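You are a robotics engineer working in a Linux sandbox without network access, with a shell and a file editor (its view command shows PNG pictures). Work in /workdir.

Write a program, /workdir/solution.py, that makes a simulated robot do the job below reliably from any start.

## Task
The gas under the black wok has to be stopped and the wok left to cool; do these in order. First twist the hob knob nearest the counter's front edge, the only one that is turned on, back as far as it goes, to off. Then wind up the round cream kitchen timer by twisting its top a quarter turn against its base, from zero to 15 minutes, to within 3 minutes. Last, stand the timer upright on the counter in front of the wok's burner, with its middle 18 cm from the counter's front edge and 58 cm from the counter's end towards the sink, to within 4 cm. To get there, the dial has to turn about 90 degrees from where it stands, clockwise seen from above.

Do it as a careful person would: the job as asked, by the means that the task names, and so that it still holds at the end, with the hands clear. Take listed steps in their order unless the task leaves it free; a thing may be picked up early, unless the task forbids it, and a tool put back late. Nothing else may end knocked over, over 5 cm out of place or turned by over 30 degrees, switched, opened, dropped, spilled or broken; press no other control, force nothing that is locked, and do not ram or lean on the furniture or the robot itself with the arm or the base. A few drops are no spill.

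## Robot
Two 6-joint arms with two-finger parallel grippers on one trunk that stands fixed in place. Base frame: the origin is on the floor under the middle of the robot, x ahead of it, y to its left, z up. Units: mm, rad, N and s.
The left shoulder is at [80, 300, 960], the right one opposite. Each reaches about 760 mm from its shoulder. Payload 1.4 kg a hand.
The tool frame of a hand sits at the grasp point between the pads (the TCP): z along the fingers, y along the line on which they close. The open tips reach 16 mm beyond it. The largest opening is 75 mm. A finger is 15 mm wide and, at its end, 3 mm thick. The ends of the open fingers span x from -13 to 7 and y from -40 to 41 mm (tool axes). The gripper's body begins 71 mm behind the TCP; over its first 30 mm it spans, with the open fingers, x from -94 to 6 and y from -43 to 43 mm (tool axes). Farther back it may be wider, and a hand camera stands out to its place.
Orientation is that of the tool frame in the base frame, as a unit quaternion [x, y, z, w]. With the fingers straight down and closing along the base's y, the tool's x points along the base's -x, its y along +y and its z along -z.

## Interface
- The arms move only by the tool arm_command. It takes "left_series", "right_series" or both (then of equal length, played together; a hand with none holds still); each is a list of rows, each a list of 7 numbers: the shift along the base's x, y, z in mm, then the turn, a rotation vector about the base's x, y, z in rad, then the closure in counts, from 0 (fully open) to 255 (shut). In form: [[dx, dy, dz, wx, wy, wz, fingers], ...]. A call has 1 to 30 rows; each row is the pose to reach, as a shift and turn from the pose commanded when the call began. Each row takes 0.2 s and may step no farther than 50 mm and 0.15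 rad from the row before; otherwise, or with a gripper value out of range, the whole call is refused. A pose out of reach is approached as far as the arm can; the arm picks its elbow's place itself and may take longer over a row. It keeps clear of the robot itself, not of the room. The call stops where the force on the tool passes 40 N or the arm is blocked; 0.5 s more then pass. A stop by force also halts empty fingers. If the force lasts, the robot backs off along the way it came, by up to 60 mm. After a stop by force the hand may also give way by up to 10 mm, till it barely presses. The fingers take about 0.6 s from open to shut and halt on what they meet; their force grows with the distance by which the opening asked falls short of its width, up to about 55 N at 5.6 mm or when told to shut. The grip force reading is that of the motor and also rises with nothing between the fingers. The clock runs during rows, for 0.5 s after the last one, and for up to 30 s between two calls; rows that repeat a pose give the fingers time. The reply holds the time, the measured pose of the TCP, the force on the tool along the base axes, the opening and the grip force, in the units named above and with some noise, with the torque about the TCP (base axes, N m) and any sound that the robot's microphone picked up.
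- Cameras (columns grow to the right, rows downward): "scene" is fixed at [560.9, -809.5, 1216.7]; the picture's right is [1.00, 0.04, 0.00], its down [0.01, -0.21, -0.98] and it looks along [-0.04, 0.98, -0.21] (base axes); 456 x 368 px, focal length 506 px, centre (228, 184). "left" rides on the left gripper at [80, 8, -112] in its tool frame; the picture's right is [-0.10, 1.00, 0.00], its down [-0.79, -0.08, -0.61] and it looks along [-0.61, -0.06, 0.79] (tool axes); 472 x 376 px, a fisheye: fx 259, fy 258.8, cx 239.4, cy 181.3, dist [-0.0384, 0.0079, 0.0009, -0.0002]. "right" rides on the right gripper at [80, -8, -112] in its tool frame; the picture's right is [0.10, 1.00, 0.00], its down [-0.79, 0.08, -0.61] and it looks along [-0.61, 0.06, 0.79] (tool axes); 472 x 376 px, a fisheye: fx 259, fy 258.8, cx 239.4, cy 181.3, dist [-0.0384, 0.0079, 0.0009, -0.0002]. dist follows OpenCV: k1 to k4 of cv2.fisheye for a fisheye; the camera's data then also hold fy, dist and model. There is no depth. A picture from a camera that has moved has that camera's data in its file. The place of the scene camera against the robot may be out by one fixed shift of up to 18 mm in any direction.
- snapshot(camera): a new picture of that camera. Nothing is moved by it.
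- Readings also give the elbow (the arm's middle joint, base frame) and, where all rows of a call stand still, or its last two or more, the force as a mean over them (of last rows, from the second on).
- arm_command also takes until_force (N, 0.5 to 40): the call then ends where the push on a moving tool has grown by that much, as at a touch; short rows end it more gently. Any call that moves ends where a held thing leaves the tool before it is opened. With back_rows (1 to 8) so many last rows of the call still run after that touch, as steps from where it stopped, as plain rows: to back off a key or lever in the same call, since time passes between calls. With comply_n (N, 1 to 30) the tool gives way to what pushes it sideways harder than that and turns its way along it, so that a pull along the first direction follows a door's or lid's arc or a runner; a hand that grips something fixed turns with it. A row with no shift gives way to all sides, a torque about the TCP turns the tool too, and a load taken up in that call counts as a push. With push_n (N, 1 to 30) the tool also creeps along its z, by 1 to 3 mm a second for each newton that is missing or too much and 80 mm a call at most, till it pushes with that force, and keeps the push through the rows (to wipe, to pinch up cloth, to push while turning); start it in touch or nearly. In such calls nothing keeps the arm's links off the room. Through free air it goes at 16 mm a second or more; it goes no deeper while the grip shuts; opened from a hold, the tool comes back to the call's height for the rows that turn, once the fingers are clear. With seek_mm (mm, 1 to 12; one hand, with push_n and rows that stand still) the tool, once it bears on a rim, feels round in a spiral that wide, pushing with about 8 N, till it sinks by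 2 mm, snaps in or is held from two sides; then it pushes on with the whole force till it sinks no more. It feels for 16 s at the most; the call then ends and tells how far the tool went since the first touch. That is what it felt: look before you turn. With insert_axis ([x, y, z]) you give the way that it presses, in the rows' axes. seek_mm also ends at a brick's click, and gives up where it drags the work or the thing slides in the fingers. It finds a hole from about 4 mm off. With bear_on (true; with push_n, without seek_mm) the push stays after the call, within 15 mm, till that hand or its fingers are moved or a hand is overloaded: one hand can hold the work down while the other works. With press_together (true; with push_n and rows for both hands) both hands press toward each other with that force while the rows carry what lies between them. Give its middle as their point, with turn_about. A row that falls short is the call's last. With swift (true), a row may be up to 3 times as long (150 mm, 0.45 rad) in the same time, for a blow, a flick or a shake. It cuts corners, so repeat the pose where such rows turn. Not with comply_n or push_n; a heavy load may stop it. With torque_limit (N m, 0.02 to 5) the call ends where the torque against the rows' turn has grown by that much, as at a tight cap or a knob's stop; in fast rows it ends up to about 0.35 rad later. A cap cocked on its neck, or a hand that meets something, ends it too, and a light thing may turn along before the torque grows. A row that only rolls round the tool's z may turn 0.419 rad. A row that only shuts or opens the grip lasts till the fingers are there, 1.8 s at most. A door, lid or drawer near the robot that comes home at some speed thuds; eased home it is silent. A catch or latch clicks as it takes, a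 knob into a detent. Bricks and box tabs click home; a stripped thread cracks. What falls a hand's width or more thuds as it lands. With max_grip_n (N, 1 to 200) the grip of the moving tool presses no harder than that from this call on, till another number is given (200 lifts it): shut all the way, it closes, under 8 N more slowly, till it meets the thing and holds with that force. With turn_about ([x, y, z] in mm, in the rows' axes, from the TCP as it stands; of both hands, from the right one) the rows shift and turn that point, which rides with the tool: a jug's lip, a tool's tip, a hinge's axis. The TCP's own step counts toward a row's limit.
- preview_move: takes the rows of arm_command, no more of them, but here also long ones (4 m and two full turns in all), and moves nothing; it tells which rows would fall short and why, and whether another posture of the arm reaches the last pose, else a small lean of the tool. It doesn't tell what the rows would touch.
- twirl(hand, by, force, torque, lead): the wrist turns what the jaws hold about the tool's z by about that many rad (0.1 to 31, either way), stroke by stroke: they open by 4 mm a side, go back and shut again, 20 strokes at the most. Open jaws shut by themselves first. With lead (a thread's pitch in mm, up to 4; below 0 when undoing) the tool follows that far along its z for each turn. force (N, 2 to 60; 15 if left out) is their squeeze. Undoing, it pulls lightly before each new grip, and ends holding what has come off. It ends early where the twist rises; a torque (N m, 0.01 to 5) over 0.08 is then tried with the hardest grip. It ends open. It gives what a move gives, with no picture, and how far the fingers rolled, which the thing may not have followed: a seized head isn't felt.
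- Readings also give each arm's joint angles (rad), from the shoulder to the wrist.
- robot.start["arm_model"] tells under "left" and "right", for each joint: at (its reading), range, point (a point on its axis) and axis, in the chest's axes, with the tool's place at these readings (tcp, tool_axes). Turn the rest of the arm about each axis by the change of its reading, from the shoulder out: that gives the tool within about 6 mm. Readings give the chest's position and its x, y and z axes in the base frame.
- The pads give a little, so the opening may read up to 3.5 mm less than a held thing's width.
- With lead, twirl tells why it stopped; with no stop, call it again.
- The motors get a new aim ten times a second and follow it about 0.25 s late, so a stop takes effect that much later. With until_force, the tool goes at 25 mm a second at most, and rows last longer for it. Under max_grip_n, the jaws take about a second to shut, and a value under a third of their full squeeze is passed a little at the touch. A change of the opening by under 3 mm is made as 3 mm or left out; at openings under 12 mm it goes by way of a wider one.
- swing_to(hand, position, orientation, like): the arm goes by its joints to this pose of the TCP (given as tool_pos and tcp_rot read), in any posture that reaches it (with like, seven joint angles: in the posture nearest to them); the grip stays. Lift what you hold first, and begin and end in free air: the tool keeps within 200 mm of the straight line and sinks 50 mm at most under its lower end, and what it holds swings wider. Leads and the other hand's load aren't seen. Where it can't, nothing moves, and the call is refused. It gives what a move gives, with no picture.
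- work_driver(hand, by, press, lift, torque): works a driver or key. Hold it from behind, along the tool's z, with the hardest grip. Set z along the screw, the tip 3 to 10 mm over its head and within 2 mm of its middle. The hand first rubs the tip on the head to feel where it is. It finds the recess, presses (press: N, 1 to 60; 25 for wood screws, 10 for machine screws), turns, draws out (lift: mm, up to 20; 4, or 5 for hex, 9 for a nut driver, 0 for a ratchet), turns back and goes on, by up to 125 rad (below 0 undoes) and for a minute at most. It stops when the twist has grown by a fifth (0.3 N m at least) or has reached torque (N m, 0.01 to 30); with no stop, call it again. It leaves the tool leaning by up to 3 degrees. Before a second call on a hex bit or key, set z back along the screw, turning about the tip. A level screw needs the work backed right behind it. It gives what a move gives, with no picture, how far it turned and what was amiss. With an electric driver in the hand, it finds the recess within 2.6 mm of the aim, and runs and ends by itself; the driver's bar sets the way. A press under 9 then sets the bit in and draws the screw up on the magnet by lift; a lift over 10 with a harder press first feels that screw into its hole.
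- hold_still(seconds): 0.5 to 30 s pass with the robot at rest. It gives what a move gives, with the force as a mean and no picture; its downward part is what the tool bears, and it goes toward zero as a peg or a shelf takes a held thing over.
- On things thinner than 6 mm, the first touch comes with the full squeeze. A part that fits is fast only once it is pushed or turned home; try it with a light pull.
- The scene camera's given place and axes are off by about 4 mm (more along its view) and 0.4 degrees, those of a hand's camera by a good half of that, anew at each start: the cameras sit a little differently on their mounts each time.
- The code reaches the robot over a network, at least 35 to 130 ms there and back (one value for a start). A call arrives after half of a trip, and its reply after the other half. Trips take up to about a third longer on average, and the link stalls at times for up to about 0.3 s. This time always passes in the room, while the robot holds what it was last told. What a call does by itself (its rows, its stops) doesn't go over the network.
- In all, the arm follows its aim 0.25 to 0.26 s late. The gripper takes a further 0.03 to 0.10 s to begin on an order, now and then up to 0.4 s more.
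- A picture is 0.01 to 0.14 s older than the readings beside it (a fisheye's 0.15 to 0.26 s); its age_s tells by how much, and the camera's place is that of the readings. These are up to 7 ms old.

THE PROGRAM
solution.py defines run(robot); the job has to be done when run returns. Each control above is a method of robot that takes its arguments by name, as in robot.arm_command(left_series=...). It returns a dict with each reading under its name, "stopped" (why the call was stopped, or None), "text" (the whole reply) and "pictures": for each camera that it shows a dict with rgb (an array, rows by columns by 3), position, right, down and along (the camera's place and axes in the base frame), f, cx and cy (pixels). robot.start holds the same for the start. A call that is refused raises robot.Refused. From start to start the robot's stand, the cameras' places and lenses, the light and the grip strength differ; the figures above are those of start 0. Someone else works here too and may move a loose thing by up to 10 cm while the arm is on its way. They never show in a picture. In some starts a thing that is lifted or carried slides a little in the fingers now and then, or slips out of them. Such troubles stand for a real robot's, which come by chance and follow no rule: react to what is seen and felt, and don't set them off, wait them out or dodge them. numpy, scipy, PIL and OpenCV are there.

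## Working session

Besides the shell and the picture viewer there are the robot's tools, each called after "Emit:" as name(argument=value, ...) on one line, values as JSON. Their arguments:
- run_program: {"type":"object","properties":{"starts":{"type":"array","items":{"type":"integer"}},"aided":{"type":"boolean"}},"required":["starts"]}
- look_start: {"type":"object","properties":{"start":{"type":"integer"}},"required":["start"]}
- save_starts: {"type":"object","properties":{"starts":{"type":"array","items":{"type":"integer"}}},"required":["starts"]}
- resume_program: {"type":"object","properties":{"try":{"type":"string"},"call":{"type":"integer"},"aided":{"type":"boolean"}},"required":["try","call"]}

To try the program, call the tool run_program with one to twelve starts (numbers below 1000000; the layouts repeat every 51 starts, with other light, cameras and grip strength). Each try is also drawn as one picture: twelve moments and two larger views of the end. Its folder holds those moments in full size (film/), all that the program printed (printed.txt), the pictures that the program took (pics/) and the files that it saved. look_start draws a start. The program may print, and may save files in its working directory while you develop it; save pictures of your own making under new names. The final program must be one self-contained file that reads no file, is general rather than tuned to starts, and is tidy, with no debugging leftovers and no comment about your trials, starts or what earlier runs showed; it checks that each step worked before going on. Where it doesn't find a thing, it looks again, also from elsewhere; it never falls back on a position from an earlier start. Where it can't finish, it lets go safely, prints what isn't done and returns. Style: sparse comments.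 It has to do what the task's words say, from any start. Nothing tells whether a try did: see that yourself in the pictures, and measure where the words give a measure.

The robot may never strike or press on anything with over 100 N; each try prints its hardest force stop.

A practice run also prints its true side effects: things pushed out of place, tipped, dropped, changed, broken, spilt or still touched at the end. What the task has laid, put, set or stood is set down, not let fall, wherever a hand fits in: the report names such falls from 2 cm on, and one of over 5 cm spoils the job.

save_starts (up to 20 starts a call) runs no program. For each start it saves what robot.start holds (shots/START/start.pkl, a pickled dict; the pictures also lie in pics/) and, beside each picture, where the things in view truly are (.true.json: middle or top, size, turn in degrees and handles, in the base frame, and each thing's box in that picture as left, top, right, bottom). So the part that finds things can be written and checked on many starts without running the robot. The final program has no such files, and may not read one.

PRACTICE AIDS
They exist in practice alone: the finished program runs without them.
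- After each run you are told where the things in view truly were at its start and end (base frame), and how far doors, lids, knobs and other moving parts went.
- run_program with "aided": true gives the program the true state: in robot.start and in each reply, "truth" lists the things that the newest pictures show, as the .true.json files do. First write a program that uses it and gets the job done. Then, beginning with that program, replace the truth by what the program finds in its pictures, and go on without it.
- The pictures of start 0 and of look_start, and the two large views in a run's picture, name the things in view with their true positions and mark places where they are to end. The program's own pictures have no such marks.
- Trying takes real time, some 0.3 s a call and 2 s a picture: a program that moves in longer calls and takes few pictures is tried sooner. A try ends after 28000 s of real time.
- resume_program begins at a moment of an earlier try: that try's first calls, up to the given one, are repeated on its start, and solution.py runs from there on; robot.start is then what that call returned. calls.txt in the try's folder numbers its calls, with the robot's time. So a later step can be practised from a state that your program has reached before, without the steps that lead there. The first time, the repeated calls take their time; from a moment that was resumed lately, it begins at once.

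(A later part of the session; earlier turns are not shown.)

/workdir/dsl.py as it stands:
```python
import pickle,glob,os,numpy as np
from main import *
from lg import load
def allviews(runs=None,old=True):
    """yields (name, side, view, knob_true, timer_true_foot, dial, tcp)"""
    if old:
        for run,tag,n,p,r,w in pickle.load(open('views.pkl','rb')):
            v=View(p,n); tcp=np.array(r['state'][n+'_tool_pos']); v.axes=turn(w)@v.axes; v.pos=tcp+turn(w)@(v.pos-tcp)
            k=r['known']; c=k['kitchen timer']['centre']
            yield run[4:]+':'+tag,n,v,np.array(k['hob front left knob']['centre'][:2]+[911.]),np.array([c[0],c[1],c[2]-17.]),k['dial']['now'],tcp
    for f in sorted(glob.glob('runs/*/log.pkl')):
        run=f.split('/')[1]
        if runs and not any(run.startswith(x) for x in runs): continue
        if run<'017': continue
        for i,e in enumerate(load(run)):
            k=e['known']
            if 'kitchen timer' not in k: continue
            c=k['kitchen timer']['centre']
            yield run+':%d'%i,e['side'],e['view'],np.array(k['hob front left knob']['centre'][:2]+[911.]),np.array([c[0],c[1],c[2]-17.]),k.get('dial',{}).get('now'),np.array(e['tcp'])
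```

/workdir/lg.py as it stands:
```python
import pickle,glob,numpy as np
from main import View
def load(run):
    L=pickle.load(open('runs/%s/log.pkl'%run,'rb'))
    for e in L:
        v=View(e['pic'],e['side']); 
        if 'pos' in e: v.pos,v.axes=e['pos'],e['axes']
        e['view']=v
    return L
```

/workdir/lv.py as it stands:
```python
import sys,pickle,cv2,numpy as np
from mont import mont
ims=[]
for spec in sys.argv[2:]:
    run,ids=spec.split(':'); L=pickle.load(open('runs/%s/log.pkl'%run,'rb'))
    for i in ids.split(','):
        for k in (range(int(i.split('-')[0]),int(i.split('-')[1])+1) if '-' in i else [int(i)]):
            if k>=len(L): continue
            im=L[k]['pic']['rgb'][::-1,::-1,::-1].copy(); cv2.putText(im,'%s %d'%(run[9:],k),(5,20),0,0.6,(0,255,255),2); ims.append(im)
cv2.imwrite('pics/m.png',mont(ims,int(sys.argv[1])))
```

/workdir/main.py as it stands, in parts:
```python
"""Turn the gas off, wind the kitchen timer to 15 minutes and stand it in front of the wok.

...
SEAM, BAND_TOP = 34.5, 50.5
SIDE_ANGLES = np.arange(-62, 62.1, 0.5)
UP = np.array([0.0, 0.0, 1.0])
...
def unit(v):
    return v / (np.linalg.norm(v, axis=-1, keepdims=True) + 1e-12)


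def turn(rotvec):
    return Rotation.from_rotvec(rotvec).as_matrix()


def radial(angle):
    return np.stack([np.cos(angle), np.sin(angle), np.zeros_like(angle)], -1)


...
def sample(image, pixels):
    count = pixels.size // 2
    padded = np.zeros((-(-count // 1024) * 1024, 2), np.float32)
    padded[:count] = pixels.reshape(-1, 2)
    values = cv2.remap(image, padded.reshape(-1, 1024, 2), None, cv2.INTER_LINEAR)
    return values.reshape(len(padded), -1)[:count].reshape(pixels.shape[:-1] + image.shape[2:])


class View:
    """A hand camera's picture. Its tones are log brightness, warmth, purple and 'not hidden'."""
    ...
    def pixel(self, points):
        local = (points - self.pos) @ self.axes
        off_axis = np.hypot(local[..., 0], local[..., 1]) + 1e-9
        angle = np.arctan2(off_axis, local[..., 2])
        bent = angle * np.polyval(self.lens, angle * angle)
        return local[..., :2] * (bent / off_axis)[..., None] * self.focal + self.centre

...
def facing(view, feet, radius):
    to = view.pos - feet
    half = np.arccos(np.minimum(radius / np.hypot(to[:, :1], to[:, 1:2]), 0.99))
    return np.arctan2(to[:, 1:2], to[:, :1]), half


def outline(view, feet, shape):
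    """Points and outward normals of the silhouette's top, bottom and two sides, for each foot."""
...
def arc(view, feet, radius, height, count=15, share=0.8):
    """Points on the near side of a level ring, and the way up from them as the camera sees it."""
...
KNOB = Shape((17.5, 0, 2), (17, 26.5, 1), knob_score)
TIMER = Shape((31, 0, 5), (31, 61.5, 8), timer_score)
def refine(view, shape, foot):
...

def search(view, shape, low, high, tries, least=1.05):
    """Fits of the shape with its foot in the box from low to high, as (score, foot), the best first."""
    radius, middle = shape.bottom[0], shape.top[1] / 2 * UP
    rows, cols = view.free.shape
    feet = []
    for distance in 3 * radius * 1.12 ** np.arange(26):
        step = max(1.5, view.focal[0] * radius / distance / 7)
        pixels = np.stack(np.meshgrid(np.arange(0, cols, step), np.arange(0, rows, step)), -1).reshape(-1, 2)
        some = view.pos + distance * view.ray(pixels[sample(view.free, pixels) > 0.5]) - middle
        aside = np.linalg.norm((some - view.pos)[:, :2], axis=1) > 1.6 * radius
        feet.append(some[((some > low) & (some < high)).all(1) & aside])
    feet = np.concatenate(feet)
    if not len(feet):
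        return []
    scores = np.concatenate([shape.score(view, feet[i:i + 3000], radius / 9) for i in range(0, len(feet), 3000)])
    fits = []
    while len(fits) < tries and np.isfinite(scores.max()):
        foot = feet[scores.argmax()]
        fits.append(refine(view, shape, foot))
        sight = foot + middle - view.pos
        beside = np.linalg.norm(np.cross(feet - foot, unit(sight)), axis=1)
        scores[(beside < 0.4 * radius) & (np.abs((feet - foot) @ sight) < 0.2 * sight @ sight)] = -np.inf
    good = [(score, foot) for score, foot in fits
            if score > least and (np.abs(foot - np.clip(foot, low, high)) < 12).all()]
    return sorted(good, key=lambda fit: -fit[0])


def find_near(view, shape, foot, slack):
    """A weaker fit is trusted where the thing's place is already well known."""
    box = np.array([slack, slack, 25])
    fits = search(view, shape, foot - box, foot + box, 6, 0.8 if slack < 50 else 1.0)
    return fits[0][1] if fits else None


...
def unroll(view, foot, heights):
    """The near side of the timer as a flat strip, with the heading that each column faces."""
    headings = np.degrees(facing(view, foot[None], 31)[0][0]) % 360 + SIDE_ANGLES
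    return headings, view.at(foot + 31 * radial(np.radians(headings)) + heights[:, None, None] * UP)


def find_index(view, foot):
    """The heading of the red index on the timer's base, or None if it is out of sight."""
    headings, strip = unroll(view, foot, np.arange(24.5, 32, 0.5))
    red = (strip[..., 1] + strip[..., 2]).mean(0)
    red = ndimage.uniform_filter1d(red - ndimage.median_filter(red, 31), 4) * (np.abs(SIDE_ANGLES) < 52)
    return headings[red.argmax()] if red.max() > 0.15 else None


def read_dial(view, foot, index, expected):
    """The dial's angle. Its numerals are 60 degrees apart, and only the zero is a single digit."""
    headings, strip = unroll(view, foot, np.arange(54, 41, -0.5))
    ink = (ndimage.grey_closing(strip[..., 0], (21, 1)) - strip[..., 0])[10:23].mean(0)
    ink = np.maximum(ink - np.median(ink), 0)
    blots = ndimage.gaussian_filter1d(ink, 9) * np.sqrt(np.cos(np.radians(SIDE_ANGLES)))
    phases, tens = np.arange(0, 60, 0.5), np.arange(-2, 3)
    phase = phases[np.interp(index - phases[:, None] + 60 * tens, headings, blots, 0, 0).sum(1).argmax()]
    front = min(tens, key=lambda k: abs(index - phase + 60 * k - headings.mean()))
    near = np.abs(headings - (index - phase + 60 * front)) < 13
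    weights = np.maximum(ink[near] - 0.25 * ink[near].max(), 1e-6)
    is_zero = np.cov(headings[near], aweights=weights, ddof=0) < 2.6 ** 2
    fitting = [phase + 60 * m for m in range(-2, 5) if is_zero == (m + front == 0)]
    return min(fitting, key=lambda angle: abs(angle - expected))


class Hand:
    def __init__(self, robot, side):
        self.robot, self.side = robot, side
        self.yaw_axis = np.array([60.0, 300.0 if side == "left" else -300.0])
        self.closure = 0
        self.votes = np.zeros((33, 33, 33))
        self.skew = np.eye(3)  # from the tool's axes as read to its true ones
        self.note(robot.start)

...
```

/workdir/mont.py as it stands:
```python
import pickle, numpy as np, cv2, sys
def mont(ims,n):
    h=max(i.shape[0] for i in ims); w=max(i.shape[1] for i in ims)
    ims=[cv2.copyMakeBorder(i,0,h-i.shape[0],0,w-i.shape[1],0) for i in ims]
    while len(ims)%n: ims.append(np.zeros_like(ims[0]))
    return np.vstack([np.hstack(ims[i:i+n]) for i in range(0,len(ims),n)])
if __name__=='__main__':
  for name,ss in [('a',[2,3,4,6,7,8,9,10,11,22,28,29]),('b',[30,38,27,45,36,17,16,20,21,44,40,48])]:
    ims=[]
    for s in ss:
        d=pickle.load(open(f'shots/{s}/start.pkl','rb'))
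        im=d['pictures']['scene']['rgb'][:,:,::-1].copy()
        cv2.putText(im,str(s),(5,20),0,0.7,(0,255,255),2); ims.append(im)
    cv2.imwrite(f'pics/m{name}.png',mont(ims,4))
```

```bash
cd /workdir && grep -A28 'SNAP 22' runs/019_start110/detail.txt | cut -c1-150; echo; for s in 102 107; do grep -A300 '== twist' runs/019_start$s/detail.txt | grep -B12 -A6 -m1 ' 255 ->' | cut -c1-130; done; python lv.py 4 019_start110:22-25 019_start102:17-20 019_start107:17-20
```

```text
SNAP 22 left ([396.0, 226.0, 922.0], -96.0, 0) 89.8 0.0
    skew [ 3.  2. -4.]
    search 1.81 [402.2 220.  916.2] | 1.78 [400.9 220.2 916.8] | 0.36 [386.5 223.8 893. ] | 0.07 [391.  208.6 918.1]
    find_index 173.57334195168607
    read_dial 90.5
== carry [485.  228.4]
  t168 l [ 25.7  -1.6 -21.8] [-0.3 -0.4  0.2] 0 -> [374.8, 223.2, 972.8] F [-1.5, -1.4, 1.1] w 74.8 
SNAP 23 left ([396.0, 226.0, 922.0], -96.0, 0) 89.6 0.0
    skew [ 3.   2.5 -4. ]
    search 1.97 [399.7 220.8 916.8] | 1.94 [399.5 221.  916.9] | -0.12 [399.1 220.6 894.3] | -0.16 [406.3 217.7 943. ]
  t171 l [ 24.9  -2.4 -21.5] [-0.1 -0.  -0.1] 0 -> [398.1, 219.7, 948.4] F [-3.1, -1.4, 1.5] w 74.8 
  t172 l [1.6 1.1 2.9] [-0.2 -0.5 -0. ] 0 -> [399.4, 220.2, 949.4] F [1.2, 0.1, 0.4] w 74.8 
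  t173 l [0 0 0] [0. 0. 0.] 255 -> [400.7, 221.0, 950.2] F [1.9, -0.6, 0.5] w 60.7 
== ferry [485.  228.4] 950.2
  t175 l [ 0.  0. 20.] [0.1 0.1 0.2] 255 -> [395.4, 223.5, 956.5] F [0.7, -0.4, -4.3] w 59.6 
  t176 l [ 5.3 -2.5 13.7] [-0.7 -2.2  0. ] 255 -> [400.0, 221.5, 970.4] F [1.0, 0.0, -3.1] w 59.4 
  t178 l [42.5  3.5 -5.2] [-0.2 -0.3  0.1] 255 -> [439.4, 224.4, 966.3] F [-3.4, -0.4, -4.6] w 59.4 
  t179 l [45.6  4.  -1.1] [ 0.4  0.2 -0.1] 255 -> [487.1, 226.5, 967.1] F [-3.7, 0.7, -3.4] w 59.4 
  t180 l [-2.1  1.9 -1.9] [ 0.2  0.5 -0.2] 255 -> [486.8, 228.1, 966.6] F [-1.1, -1.1, -2.3] w 59.4 
== set_down 950.2
  t182 l [ -0.   -0.  -20.4] [0. 0. 0.] 255 -> [486.4, 228.9, 951.2] F [-0.5, 0.2, 0.2] w 59.4 
  t183 l [-0. -0. -8.] [0. 0. 0.] 255 -> [490.1, 228.2, 950.8] F [-1.8, 0.6, 3.5] w 59.4 
  t184 l [0 0 0] [0. 0. 0.] 0 -> [491.4, 227.9, 951.9] F [-0.9, -1.3, 2.7] w 75.0 
  t186 l [-54.9   6.4  43.6] [0.6 2.1 0.2] 0 -> [441.6, 235.1, 991.5] F [3.0, 0.4, -0.4] w 75.0 
== face_timer
  t187 l [-5.8  0.4  2.9] [-4.3 -0.3  2.5] 0 -> [435.6, 234.5, 996.3] F [2.7, -1.5, -0.2] w 75.0 
  t188 l [ 0.2  1.  -1.9] [-0.2 -0.1  0.2] 0 -> [434.6, 234.8, 994.5] F [2.1, -0.8, 1.1] w 75.0 
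SNAP 24 left ([476.0, 234.0, 922.0], -78.0, 0) 125.0 0.0
    skew [ 2.5  3.  -4.5]

SNAP 16 left ([449.0, 232.0, 922.0], -94.0, 0) 0.0 0.4
    skew [ 2.5  1.  -6. ]
    search 1.89 [446.9 233.1 902.1] | 1.67 [447.2 232.  902.6] | 0.73 [458.5 239.8 907.1] | 0.45 [445.6 233.2 873.3]
  t134 l [ -4.2   2.3 -22.5] [-5.9  4.5  1.4] 0 -> [448.8, 233.6, 996.1] F [-1.2, -1.1, 0.6] w 74.7 
  t135 l [-1.9 -0.5 -4. ] [-0.   0.5 -0.5] 0 -> [446.1, 233.5, 988.4] F [2.5, -0.7, 2.1] w 74.7 
  t136 l [ 0.8 -0.4  3.7] [-0.2 -0.4  0.1] 0 -> [446.0, 232.9, 990.2] F [-5.4, 0.7, -3.0] w 74.7 
SNAP 17 left ([449.0, 232.0, 922.0], -94.0, 0) 0.0 0.4
    skew [ 1.5 -0.5 -6.5]
    search 1.93 [448.3 231.2 903.4] | 1.93 [447.9 230.6 904.6] | 1.81 [449.4 231.6 900.7] | 1.15 [446.2 227.9 910. ]
  t138 l [  2.3  -1.7 -25.8] [-0.  -0.5  0.1] 0 -> [449.9, 231.7, 965.6] F [1.4, 0.0, 1.9] w 74.7 
  t139 l [-1.6 -0.5 -1.2] [-0.1 -0.1  0.1] 0 -> [447.6, 231.7, 959.8] F [4.2, -0.5, 1.2] w 74.7 
  t140 l [ 0.7 -0.5  4.6] [ 0.  -0.4  0.1] 0 -> [448.0, 231.5, 961.1] F [0.5, 0.1, -2.0] w 74.7 
  t141 l [0 0 0] [0. 0. 0.] 255 -> [448.5, 231.5, 961.6] F [2.3, -0.3, -1.1] w 60.7 
  t143 l [ -0.  -0. -38.] [0. 0. 0.] 255 -> [446.6, 231.7, 960.5] F [2.5, -0.7, 16.0] w 60.7 
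  t148 l [0. 0. 0.] [ -0.7  -2.6 -97.5] 255 -> [450.2, 227.0, 960.3] F [-7.0, 2.1, 8.9] w 60.7 
  t150 l [ 0.  0. 32.] [0. 0. 0.] 255 -> [449.3, 228.2, 962.1] F [-5.8, 0.3, -0.3] w 60.7 
  t151 l [0 0 0] [0. 0. 0.] 0 -> [449.4, 229.4, 962.1] F [-3.0, 0.2, -1.1] w 74.7 
  t153 l [ 0.  0. 50.] [-9.1 -6.9  0.7] 0 -> [448.7, 230.7, 1006.5] F [-0.7, -0.8, -1.8] w 74.7 
== face_timer
  t134 l [-0.   2.2 -1.6] [-0.1 -0.1  0.6] 0 -> [397.3, 223.6, 1017.3] F [-1.4, -0.8, 0.1] w 74.9 
SNAP 16 left ([393.0, 226.0, 922.0], -90.0, 0) 0.0 0.5
    skew [-0.5  0.5 -3. ]
    search 1.97 [394.5 228.2 901.7] | 0.68 [427.1 243.5 868.6] | 0.63 [405.9 235.6 906.7] | 0.41 [425.6 255.9 921.1]
  t136 l [ -2.8   4.6 -25.6] [-6.2  6.9 -0.5] 0 -> [396.0, 229.5, 994.6] F [-2.2, -0.4, 0.7] w 74.9 
  t137 l [-1.5 -1.3 -2.9] [-0.2  0.6 -0.9] 0 -> [393.9, 229.0, 988.4] F [-0.5, 0.5, -0.3] w 74.9 
  t138 l [ 0.6 -0.8  3.3] [-0.3 -0.6  0.2] 0 -> [393.3, 228.9, 988.5] F [-1.1, 0.5, -1.3] w 74.9 
SNAP 17 left ([393.0, 226.0, 922.0], -90.0, 0) 0.0 0.5
    skew [-1.5  1.  -3. ]
    search 2.02 [393.  225.3 903. ] | 2.00 [392.8 225.  903.9] | 1.03 [398.1 225.3 893.8] | 0.64 [403.2 231.4 908.9]
  t140 l [ -0.3  -3.6 -24.5] [-0.2 -0.8  0.2] 0 -> [394.7, 226.7, 963.4] F [4.2, 1.1, 0.9] w 74.9 
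  t141 l [-1.7 -1.4  0.6] [ 0.3 -0.1 -0.1] 0 -> [393.0, 223.9, 964.4] F [2.6, -0.9, 0.1] w 74.9 
  t142 l [0 0 0] [0. 0. 0.] 255 -> [392.3, 224.3, 964.5] F [3.1, -0.7, 1.1] w 60.8 
  t144 l [ -0.  -0. -38.] [0. 0. 0.] 255 -> [390.5, 225.3, 963.6] F [2.0, 0.1, 19.1] w 60.8 
  t149 l [0. 0. 0.] [  1.6   2.6 -97. ] 255 -> [396.7, 218.1, 964.7] F [-2.5, 1.0, 17.8] w 60.8 
  t151 l [ 0.  0. 32.] [0. 0. 0.] 255 -> [396.6, 218.8, 966.1] F [-4.3, 0.6, 0.2] w 60.8 
  t152 l [0 0 0] [0. 0. 0.] 0 -> [393.3, 221.7, 962.6] F [-2.1, 1.0, -0.7] w 74.9 
  t154 l [ 0.  0. 50.] [-9.8 -6.  -0.1] 0 -> [391.2, 223.9, 1005.5] F [-1.7, -0.2, -3.5] w 74.9 
== face_timer
```

View /workdir/pics/m.png

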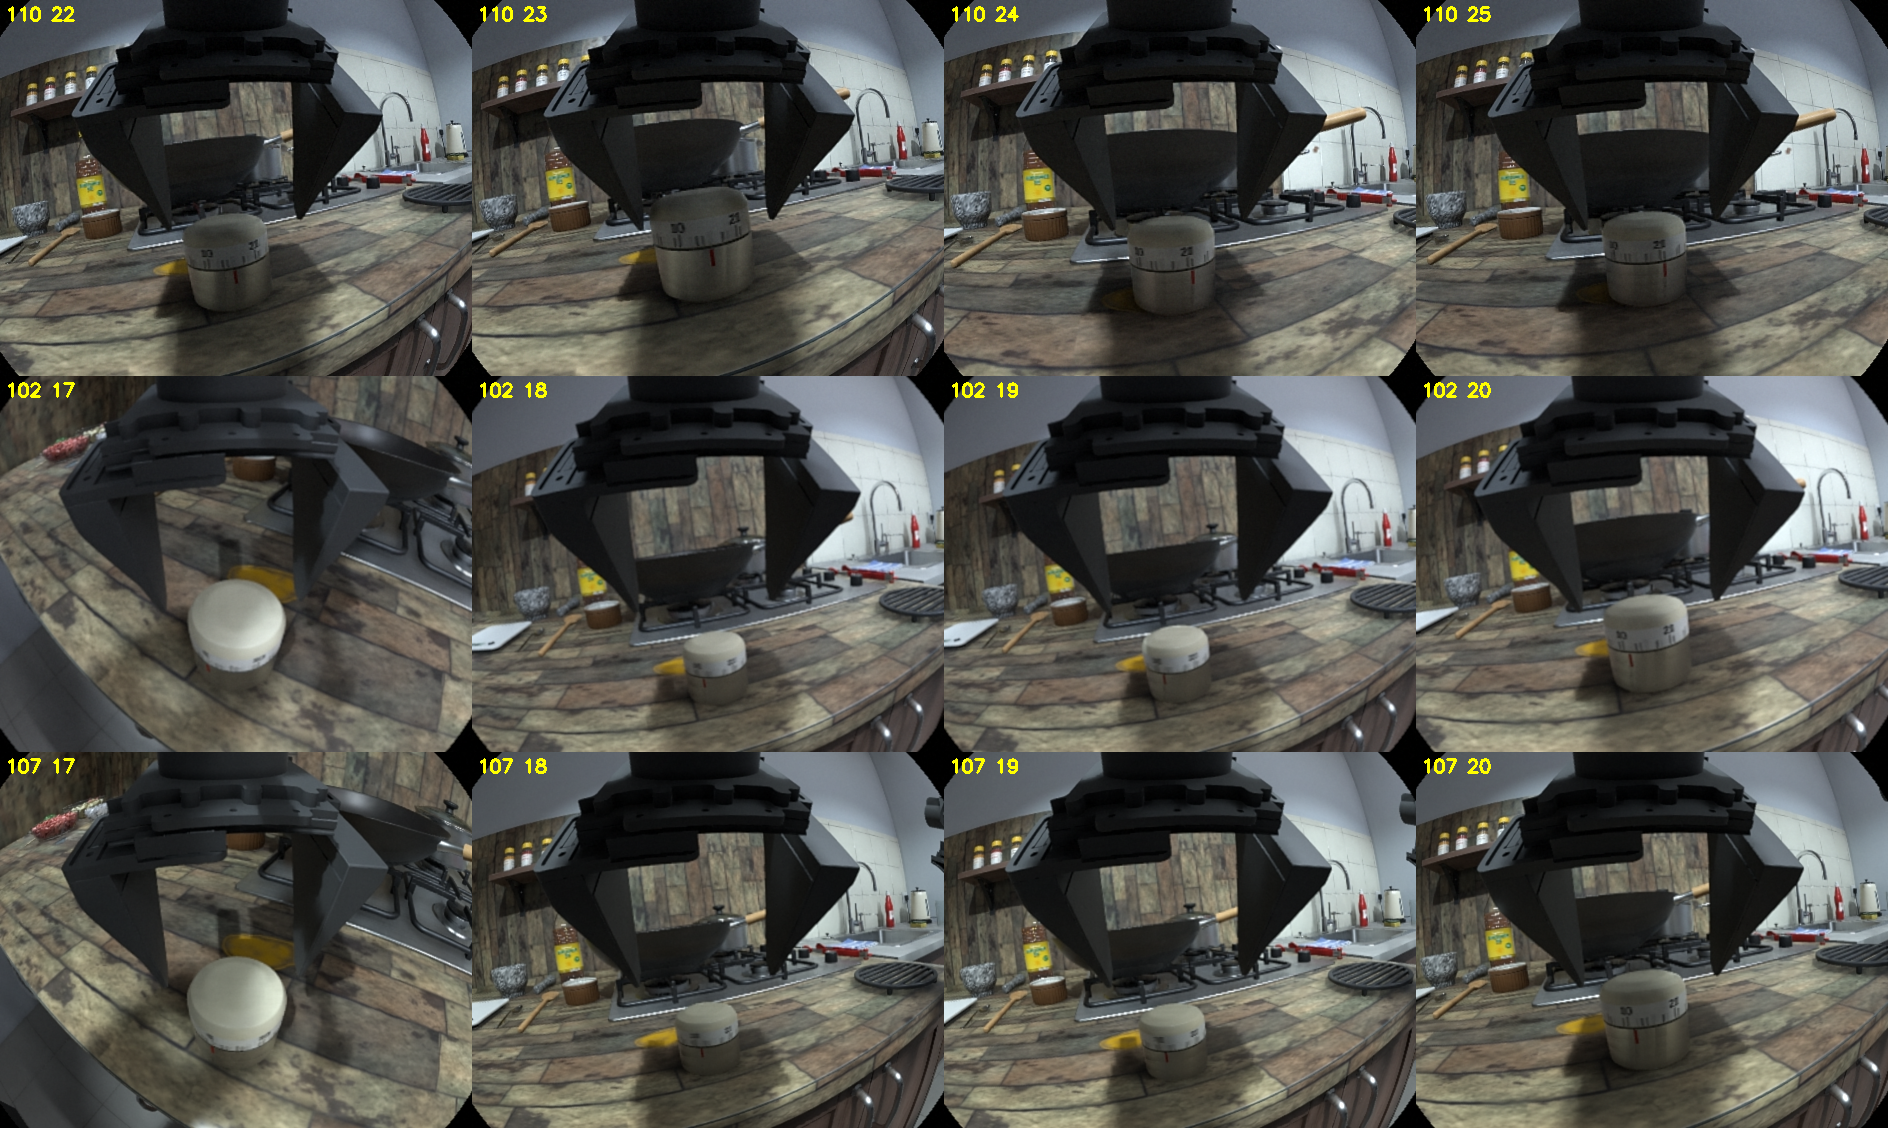

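```bash
cd /workdir && cat > t21.py <<'EOF'
from main import *; from lg import load; from mont import mont
import glob,pickle
rows=[];D=[]
for f in sorted(glob.glob('runs/01[89]*/log.pkl')):
    run=f.split('/')[1]; L=load(run); row=[]
    for i,e in enumerate(L):
        if e['side']!='left' or not e['calls'] or not e['calls'][-1][3]: continue
        foot=e['calls'][-1][3][0][1]; v=e['view']; d=np.linalg.norm(np.array(e['tcp'])-foot-SEAM*UP)
        if d>85 or e['tcp'][2]-foot[2]>95 or np.hypot(*(np.array(e['tcp'])-foot)[:2])<15: continue
        dial=e['known']['dial']['now']; D.append((run,i,d,dial,e['known']['kitchen timer']['yaw'],foot,e['pic'],v.pos,v.axes))
        if dial<50: continue
        ang=np.arange(-62,62.1,0.4); face=facing(v,foot[None],31)[0][0]
        P=foot+31*radial(face+np.radians(ang))+np.arange(54,28,-0.25)[:,None,None]*UP
        g=sample(v.rgb,v.pixel(P)); g=(g/np.percentile(g,90)*220).clip(0,255).astype(np.uint8)[...,::-1].copy()
        cv2.putText(g,'%s %d %.0f'%(run[9:],d,dial),(2,100),0,0.4,(0,255,255),1); row.append(g)
    rows+=row[:2]
pickle.dump(D,open('dials.pkl','wb'))
cv2.imwrite('pics/m.png',mont(rows,4))
EOF
python t21.py
```

```text
(no output)
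```

View /workdir/pics/m.png

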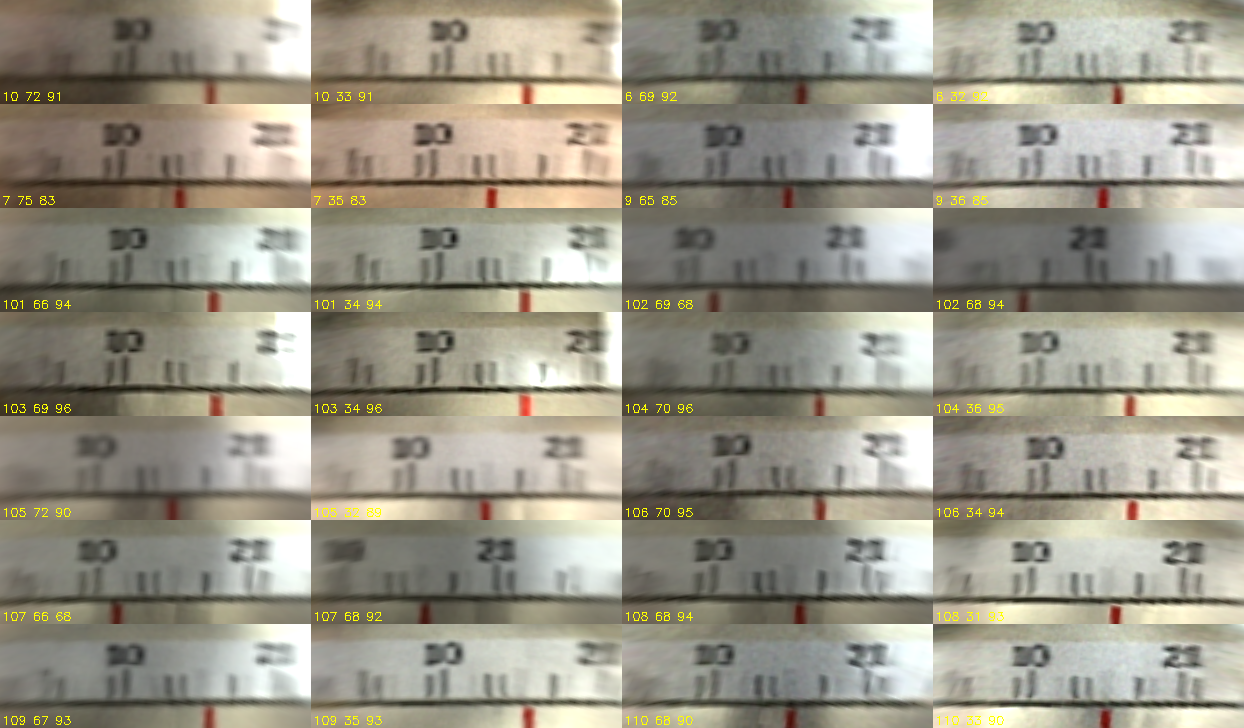

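```bash
cd /workdir && cat > t22.py <<'EOF'
from main import *
import pickle
np.set_printoptions(precision=2,suppress=True,linewidth=200)
D=pickle.load(open('dials.pkl','rb')); print(len(D))
H=np.arange(54,30,-0.25); G=np.arange(-120,240,0.5); acc=np.zeros((len(H),len(G))); cnt=np.zeros(len(G))+1e-6
S=[]
for run,i,d,dial,yaw,foot,pic,pos,axes in D:
    v=View(pic,'left'); v.pos,v.axes=pos,axes
    idx=find_index(v,foot)
    if idx is None: print('noidx',run,i,yaw); continue
    hd,strip=unroll(v,foot,H); g=strip[...,0]
    ink=ndimage.grey_closing(g,(1,33))-g
    S.append((run,i,d,dial,idx,hd,ink))
off=np.zeros(len(S))
for it in range(3):
    T=acc/cnt; acc=acc*0; cnt=cnt*0+1e-6
    for n,(run,i,d,dial,idx,hd,ink) in enumerate(S):
        w=np.cos(np.radians(SIDE_ANGLES))**4*(abs(SIDE_ANGLES)<45)
        if it:
            c=[(np.interp(hd-idx+dial+o,G,T[15:70].mean(0)-T[15:70].mean())*ink[15:70].mean(0)*w).sum() for o in np.arange(-5,5.1,.25)]; off[n]=np.argmax(c)*.25-5
        a=hd-idx+dial+off[n]; W=np.interp(G,a,w,0,0)*(2 if d<50 else 1)
        acc+=np.array([np.interp(G,a,r) for r in ink])*W; cnt+=W
T=acc/cnt; print(off.mean(),off.std())
im=(255-T/0.8*255).clip(0,255).astype(np.uint8); im=cv2.resize(im,None,fx=2.5,fy=2.5); cv2.imwrite('pics/m.png',im)
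pickle.dump((G,H,T,cnt),open('tmpl.pkl','wb'))
tick=T[(H<40.5)&(H>37)].mean(0)
print([ (m,round(tick[np.abs(G-6*m-1)<2.1].max(),2),G[np.abs(G-6*m-1)<2.1][tick[np.abs(G-6*m-1)<2.1].argmax()]-6*m) for m in range(-14,35)])
EOF
python t22.py | sed 's/np.float64//g'
```

```text
100
-0.1275 0.7893787113927003
[(-14, (0.15), (3.0)), (-13, (0.16), (-1.0)), (-12, (0.01), (-1.0)), (-11, (0.21), (3.0)), (-10, (0.21), (-1.0)), (-9, (0.14), (-1.0)), (-8, (0.01), (-0.5)), (-7, (0.03), (3.0)), (-6, (0.22), (0.0)), (-5, (0.27), (-0.5)), (-4, (0.01), (-1.0)), (-3, (0.16), (3.0)), (-2, (0.24), (-1.0)), (-1, (0.18), (-1.0)), (0, (0.12), (0.5)), (1, (0.02), (1.5)), (2, (0.15), (0.5)), (3, (0.04), (-0.5)), (4, (0.11), (3.0)), (5, (0.17), (3.0)), (6, (0.08), (-1.0)), (7, (0.0), (3.0)), (8, (0.08), (3.0)), (9, (0.29), (-0.5)), (10, (0.3), (-0.5)), (11, (0.02), (3.0)), (12, (0.16), (3.0)), (13, (0.27), (-1.0)), (14, (0.13), (-1.0)), (15, (0.03), (-1.0)), (16, (0.02), (3.0)), (17, (0.28), (0.5)), (18, (0.03), (0.0)), (19, (0.06), (3.0)), (20, (0.27), (-0.5)), (21, (0.25), (-0.5)), (22, (0.01), (1.0)), (23, (0.01), (-1.0)), (24, (0.26), (1.5)), (25, (0.22), (1.0)), (26, (0.0), (-1.0)), (27, (0.04), (3.0)), (28, (0.19), (0.0)), (29, (0.12), (-0.5)), (30, (0.07), (0.0)), (31, (0.0), (-1.0)), (32, (0.0), (-1.0)), (33, (0.0), (-1.0)), (34, (0.0), (-1.0))]
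```

View /workdir/pics/m.png

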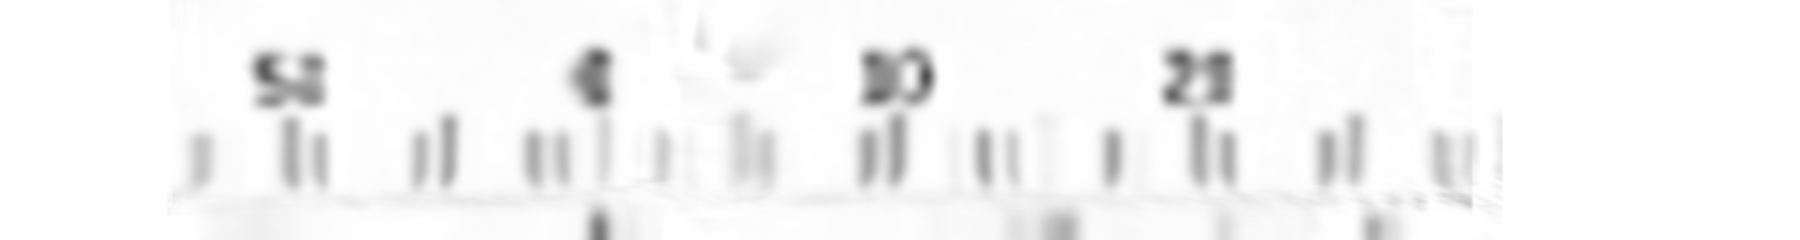

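```bash
cd /workdir && python - <<'EOF'
s=open('main.py').read()
def between(a,b,new):
    global s
    i=s.index(a); j=s.index(b,i); s=s[:i]+new+s[j:]
between('def read_dial','class Hand','''def read_dial(view, foot, index, expected):
    """The dial's angle, from a match of its numerals and ticks, which repeat only every half turn."""
    angles = expected + np.arange(-90, 90, 0.5)
    match = 0
    for rows, marks, period, width in (((43.5, 49.5), [0], 10, 5.0), ((36.5, 40.5), BOLD_TICKS, 15, 1.5)):
        headings, strip = unroll(view, foot, np.arange(*rows, 0.5))
        shade = strip[..., 0].mean(0)
        ink = np.minimum(ndimage.grey_closing(shade, int(10 * width)) - shade, 0.4)
        weight = np.cos(np.radians(SIDE_ANGLES) * 1.45)
        ink = unit((ink - np.average(ink, weights=weight)) * weight)
        minutes = (headings - index + angles[:, None]) / 6
        apart = np.abs((minutes[..., None] - marks + period / 2) % period - period / 2).min(-1)
        match = match + unit(np.exp(-0.5 * (6 * apart / width) ** 2)) @ ink
    read_dial.match = angles, match
    return angles[match.argmax()]


''')
s=s.replace('''SIDE_ANGLES =''','''BOLD_TICKS = [2, 5, 6, 9, 10, 13, 14]  # the minute marks that stand out in each quarter of the dial
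SIDE_ANGLES =''')
open('main.py','w').write(s)
EOF
cat > t23.py <<'EOF'
from dsl import *
np.set_printoptions(precision=2,suppress=True,linewidth=200)
D=pickle.load(open('dials.pkl','rb')); R=[]
def ev(name,v,foot,dial):
    idx=find_index(v,foot)
    if idx is None: print('noidx',name); return
    r=read_dial(v,foot,idx,dial); a,m=read_dial.match
    R.append((name,r-dial,m.max(),m[abs(a-dial)<6].max()-m[abs(a-dial)>12].max(),m[abs(a-dial)<6].max()-m[abs(a-dial)>45].max()))
for run,i,d,dial,yaw,foot,pic,pos,axes in D:
    v=View(pic,'left'); v.pos,v.axes=pos,axes; ev('%s:%d'%(run,i),v,foot,dial)
for name,side,v,K,T,dial,tcp in allviews(['none']):
    if name.split(':')[1] in('T75','T70','T35','T130'): ev(name,v,find_near(v,TIMER,T,25),dial)
X=np.array([r[1:] for r in R]); print(len(X)); print(np.percentile(X,[0,5,50,95,100],axis=0))
for r in sorted(R,key=lambda r:r[3])[:8]: print(r[0],np.array(r[1:]))
EOF
python t23.py
```

```text
noidx start4:T130
noidx start6:T70
noidx start8:T130
noidx start10:T130
176
[[-27.     0.6   -0.19  -0.14]
 [ -0.5    0.92   0.17   0.17]
 [  1.     1.11   0.28   0.28]
 [  2.5    1.21   0.39   0.39]
 [ 65.     1.28   0.45   0.45]]
019_start101:13 [-27.     0.6   -0.19  -0.14]
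start28:T35 [60.    0.66 -0.08 -0.08]
start10:T70 [65.    0.65 -0.07 -0.07]
start3:T130 [0.   0.99 0.09 0.09]
start9:T130 [1.5  0.91 0.09 0.09]
start28:T130 [0.   0.99 0.12 0.12]
019_start110:34 [0.5  1.01 0.14 0.14]
start4:T130 [-0.5   0.98  0.14  0.14]
```

```bash
cd /workdir && cat > t24.py <<'EOF'
from dsl import *; from mont import mont
ims=[]
def show(name,v,foot):
    ang=np.arange(-62,62.1,0.4); face=facing(v,foot[None],31)[0][0]
    P=foot+31*radial(face+np.radians(ang))+np.arange(60,22,-0.25)[:,None,None]*UP
    g=sample(v.rgb,v.pixel(P)); g=(g/np.percentile(g,90)*220).clip(0,255).astype(np.uint8)[...,::-1].copy()
    cv2.putText(g,name,(2,12),0,0.4,(0,255,255),1); ims.append(g)
for run,i,d,dial,yaw,foot,pic,pos,axes in pickle.load(open('dials.pkl','rb')):
    if (run,i) in(('019_start101',13),('019_start110',34)): v=View(pic,'left'); v.pos,v.axes=pos,axes; show(run,v,foot)
for name,side,v,K,T,dial,tcp in allviews(['none']):
    if name in('start28:T35','start10:T70','start6:T70') and dial<50: show(name,v,find_near(v,TIMER,T,25))
cv2.imwrite('pics/m.png',mont(ims,3))
EOF
python t24.py; grep -A2 'SNAP 1[23] ' runs/019_start101/detail.txt
```

```text
SNAP 12 left ([490.0, 0.0, 922.0], -90.0, 0) 0.0 -0.0
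    skew [-3.  -2.   1.5]
    search 1.87 [497.6   3.4 897.3] | 1.87 [496.7   4.6 897.4] | 1.17 [513.9  -4.4 893.4] | 0.68 [485.6  -6.2 897.5]
--
SNAP 13 left ([490.0, 0.0, 922.0], -90.0, 0) 0.0 -0.0
    skew [-3.  -1.5  1.5]
    search 0.96 [481.6 -10.6 898.4] | 0.87 [487.2  -0.3 898.3] | 0.29 [498.1  16.5 898.4] | 0.09 [508.   -2.8 917.9]
```

View /workdir/pics/m.png

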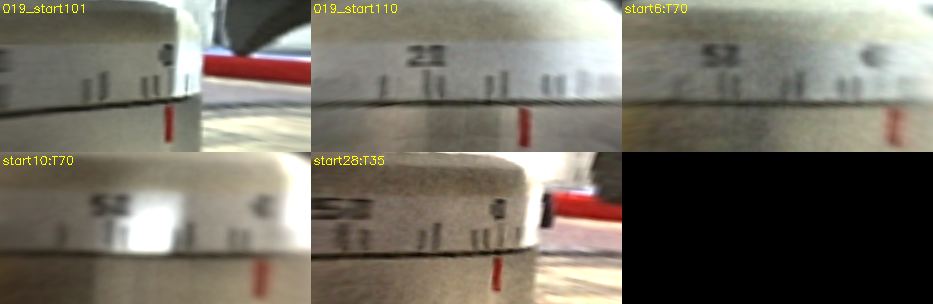

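```bash
cd /workdir && cat > dr.py <<'EOF'
from main import *
def draw(v,feet,shape=TIMER,zoom=3,box=90,cols=((0,255,0),(0,0,255),(255,0,0),(0,255,255)),gain=None):
    c=v.pixel(feet[0]+shape.top[1]/2*UP).astype(int)
    im=np.pad(v.rgb,((box,box),(box,box),(0,0)))[c[1]:c[1]+2*box,c[0]:c[0]+2*box]
    im=(im/np.percentile(im,90)).clip(0,1)**0.7*255
    im=cv2.resize(im[...,::-1].astype(np.uint8),None,fx=zoom,fy=zoom,interpolation=cv2.INTER_CUBIC)
    for f,col in zip(feet,cols):
        P=[p[0] for p,n in outline(v,f[None],shape)]
        if shape is TIMER: P.append(arc(v,f[None],31,SEAM)[0][0])
        for p in v.pixel(np.concatenate(P)): cv2.circle(im,tuple(((p-c+box+.5)*zoom).astype(int).tolist()),1,col,-1)
    return im[::-1,::-1].copy()
EOF
cat > t25.py <<'EOF'
from dsl import *; from mont import mont; from dr import draw
np.set_printoptions(precision=1,suppress=True,linewidth=200)
ims=[]
L=load('019_start101'); v=L[13]['view']; f0=L[12]['calls'][-1][3][0][1]; f1=L[13]['calls'][-1][3][0][1]
s,f=refine(v,TIMER,f0); print(s,f,f0,f1); ims.append(draw(v,[f,f1]))
for name,side,v,K,T,dial,tcp in allviews(['none']):
    if name in('start28:T35',) and dial<50:
        fits=search(v,TIMER,T-25,T+25,6,0); print(fits,T); s,f=refine(v,TIMER,T); print(s,f); ims.append(draw(v,[f,fits[0][1]]))
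cv2.imwrite('pics/m.png',mont(ims,3))
EOF
python t25.py; grep -A14 'SNAP 13 ' runs/019_start101/detail.txt | cut -c1-140
```

```text
1.1707824404656506 [491.7   6.3 898.2] [497.6   3.4 897.3] [481.6 -10.6 898.4]
[(np.float64(1.3330120543747244), array([484.9,  -9.4, 911.6])), (np.float64(1.0681156686848974), array([492.9,  -8.1, 911.7])), (np.float64(0.2967000890563849), array([525. ,  -3.4, 912.3])), (np.float64(0.24532851979818604), array([506.3, -19.8, 933.2])), (np.float64(0.16697731005487926), array([482.8,   9.9, 930.2]))] [490.   0. 905.]
0.3662399234740201 [461.9  10.6 910.8]
SNAP 13 left ([490.0, 0.0, 922.0], -90.0, 0) 0.0 -0.0
    skew [-3.  -1.5  1.5]
    search 0.96 [481.6 -10.6 898.4] | 0.87 [487.2  -0.3 898.3] | 0.29 [498.1  16.5 898.4] | 0.09 [508.   -2.8 917.9]
  t104 l [-18.2 -12.8  -1.1] [-0.1  0.3  0.1] 0 -> [463.7, 8.9, 949.0] F [4.9, -1.7, 1.0] w 75.1 
  t105 l [-4.5 -2.8  5. ] [-0.6  0.2 -0.8] 0 -> [458.8, 6.8, 950.7] F [1.9, -0.6, -0.3] w 75.1 
  t106 l [ 0.4 -0.7  3.3] [-0.3 -0.2 -0.2] 0 -> [457.1, 5.5, 952.0] F [2.7, -0.9, -1.5] w 75.1 
SNAP 14 left ([485.0, -7.0, 922.0], -83.0, 0) -0.0 -0.0
    skew [-3.  -1.5  1.5]
    search 1.56 [492.   -6.2 898.4] | 1.48 [492.1  -5.2 898.7] | 0.47 [477.8 -21.9 898.7] | 0.01 [483.3 -10.9 920.9]
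  t108 l [12.6  5.   2. ] [-0.2 -0.2  0.1] 0 -> [464.7, 6.6, 960.1] F [-3.1, 0.9, -0.4] w 75.1 
  t109 l [ 5.   3.9 -6.1] [1.1 0.2 0.3] 0 -> [468.7, 8.7, 957.7] F [-4.2, 1.5, -0.7] w 75.1 
  t110 l [ 1.   1.8 -3.7] [0.3 0.2 0.5] 0 -> [470.2, 10.1, 954.5] F [-1.4, 0.8, 1.2] w 75.1 
SNAP 15 left ([486.0, -7.0, 922.0], -83.0, 0) 0.1 -0.0
    skew [-3.  -1.5  1.5]
    search 1.33 [492.2  -3.3 897.8] | 1.24 [492.1  -0.8 898. ] | 0.63 [478.3  -7.4 897.9] | 0.19 [492.7   2.1 919.3]
```

View /workdir/pics/m.png

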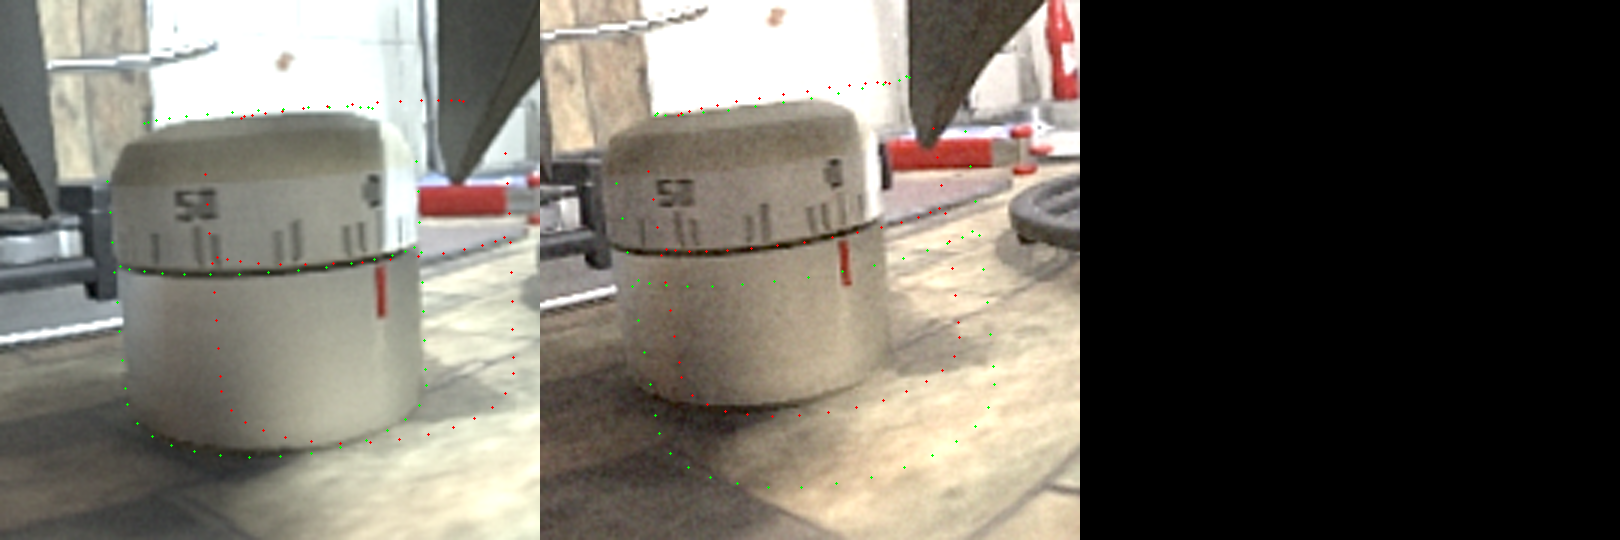

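```bash
cd /workdir && python - <<'EOF'
s=open('main.py').read()
def rep(a,b):
    global s
    assert s.count(a)==1,a
    s=s.replace(a,b)
rep('def search(view, shape, low, high, tries, least=1.05):','def search(view, shape, low, high, tries, least=1.05, fine=1):')
rep('''    for distance in 3 * radius * 1.12 ** np.arange(26):
        step = max(1.5, view.focal[0] * radius / distance / 7)
''','''    nearest = max(np.linalg.norm(np.clip(view.pos - middle, low, high) + middle - view.pos), 3 * radius)
    farthest = nearest + np.linalg.norm(np.subtract(high, low))
    for distance in np.exp(np.arange(np.log(nearest), np.log(farthest), 0.11 / fine ** 1.5)):
        step = max(1.5, view.focal[0] * radius / distance / 7 / fine)
''')
rep('shape.score(view, feet[i:i + 3000], radius / 9)','shape.score(view, feet[i:i + 3000], radius / 9 / fine ** 0.5)')
rep('''    fits = search(view, shape, foot - box, foot + box, 6, 0.8 if slack < 50 else 1.0)''','''    fits = search(view, shape, foot - box, foot + box, 8, *((0.8, 2) if slack < 50 else (1.0, 1)))''')
open('main.py','w').write(s)
EOF
cat > t26.py <<'EOF'
from main import *; from lg import load
import glob,time,pickle,sys,os
np.set_printoptions(precision=2,suppress=True,linewidth=200)
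def brute(v,shape,f):
    best=(-9,f)
    for rng,st in((8,2),(2,0.5)):
        g=np.arange(-rng,rng+.01,st); feet=best[1]+np.stack(np.meshgrid(g,g,g),-1).reshape(-1,3)
        s=shape.score(v,feet,max(0.015*shape.bottom[0],0.9*np.linalg.norm(f+shape.top[1]/2*UP-v.pos)/v.focal[0]))
        if rng==8: best=max([refine(v,shape,feet[i]) for i in np.argsort(-s)[:3]]+[(s.max(),feet[s.argmax()])],key=lambda x:x[0])
        else: best=(s.max(),feet[s.argmax()])
    return best
cache=pickle.load(open('brute.pkl','rb')) if os.path.exists('brute.pkl') else {}
R=[]
for fn in sorted(glob.glob('runs/01[89]*/log.pkl')):
    run=fn.split('/')[1]
    for i,e in enumerate(load(run)):
        if not e['calls']: continue
        kind,lo,hi,fits=e['calls'][-1]; lo=np.array(lo); hi=np.array(hi)
        if hi[0]-lo[0]>70: continue
        shape=KNOB if kind=='knob' else TIMER; v=e['view']
        t=time.time(); new=search(v,shape,lo,hi,8,0,2); t=time.time()-t
        if (run,i) not in cache: cache[run,i]=max([brute(v,shape,new[0][1]),brute(v,shape,(lo+hi)/2)],key=lambda x:x[0])
        b=cache[run,i]
        R.append((run,i,kind,b[0],b[0]-fits[0][0],np.linalg.norm(b[1]-fits[0][1]),b[0]-new[0][0],np.linalg.norm(b[1]-new[0][1]),t,np.linalg.norm(np.array(e['tcp'])-b[1]-30*UP)))
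pickle.dump(cache,open('brute.pkl','wb'))
for kind in('knob','timer'):
    X=np.array([r[3:] for r in R if r[2]==kind]); print(kind,len(X)); print(np.percentile(X,[0,50,90,97,100],axis=0))
    for r in sorted([r for r in R if r[2]==kind],key=lambda r:-r[7])[:5]: print(r[:2],np.array(r[3:]))
EOF
time python t26.py
```

```text
knob 48
[[ 0.97 -0.03  0.07 -0.01  0.    0.28  5.12]
 [ 1.29  0.01  0.63  0.    0.57  0.36 38.35]
 [ 1.48  0.02  1.68  0.01  1.92  0.41 85.66]
 [ 1.55  0.02  6.51  0.02  6.85  0.43 91.74]
 [ 1.57  0.02  8.67  0.03  8.61  0.46 93.41]]
('018_start7', 3) [ 1.23 -0.03  0.49  0.    8.61  0.41 45.55]
('018_start10', 5) [ 1.29  0.01  7.42  0.    8.08  0.42 43.51]
('018_start10', 6) [ 1.12  0.    5.2  -0.01  5.06  0.46  7.39]
('019_start108', 2) [ 1.41 -0.    0.54 -0.01  2.14  0.32 92.86]
('019_start101', 2) [ 1.48  0.01  0.25 -0.    2.    0.29 81.77]
timer 140
[[ 1.24 -0.01  0.16 -0.01  0.    0.19 32.48]
 [ 2.03  0.02  0.72  0.01  0.57  0.29 71.35]
 [ 2.36  0.05  1.68  0.04  1.66  0.34 84.83]
 [ 2.5   0.06  3.98  0.06  2.94  0.36 91.07]
 [ 2.56  0.35 19.99  0.13  7.96  0.38 95.55]]
('018_start9', 13) [ 1.88  0.02  6.26  0.03  7.96  0.29 69.04]
('019_start102', 29) [ 1.34  0.1   1.14  0.06  6.65  0.23 37.61]
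('019_start109', 15) [ 1.4   0.03  2.14  0.06  3.34  0.19 34.95]
('019_start110', 25) [ 1.98  0.03  0.98  0.01  3.01  0.29 71.97]
('018_start10', 16) [ 1.36  0.09  1.98  0.04  2.98  0.25 34.88]
real	1m33.840s
user	1m33.282s
sys	0m0.627s
```

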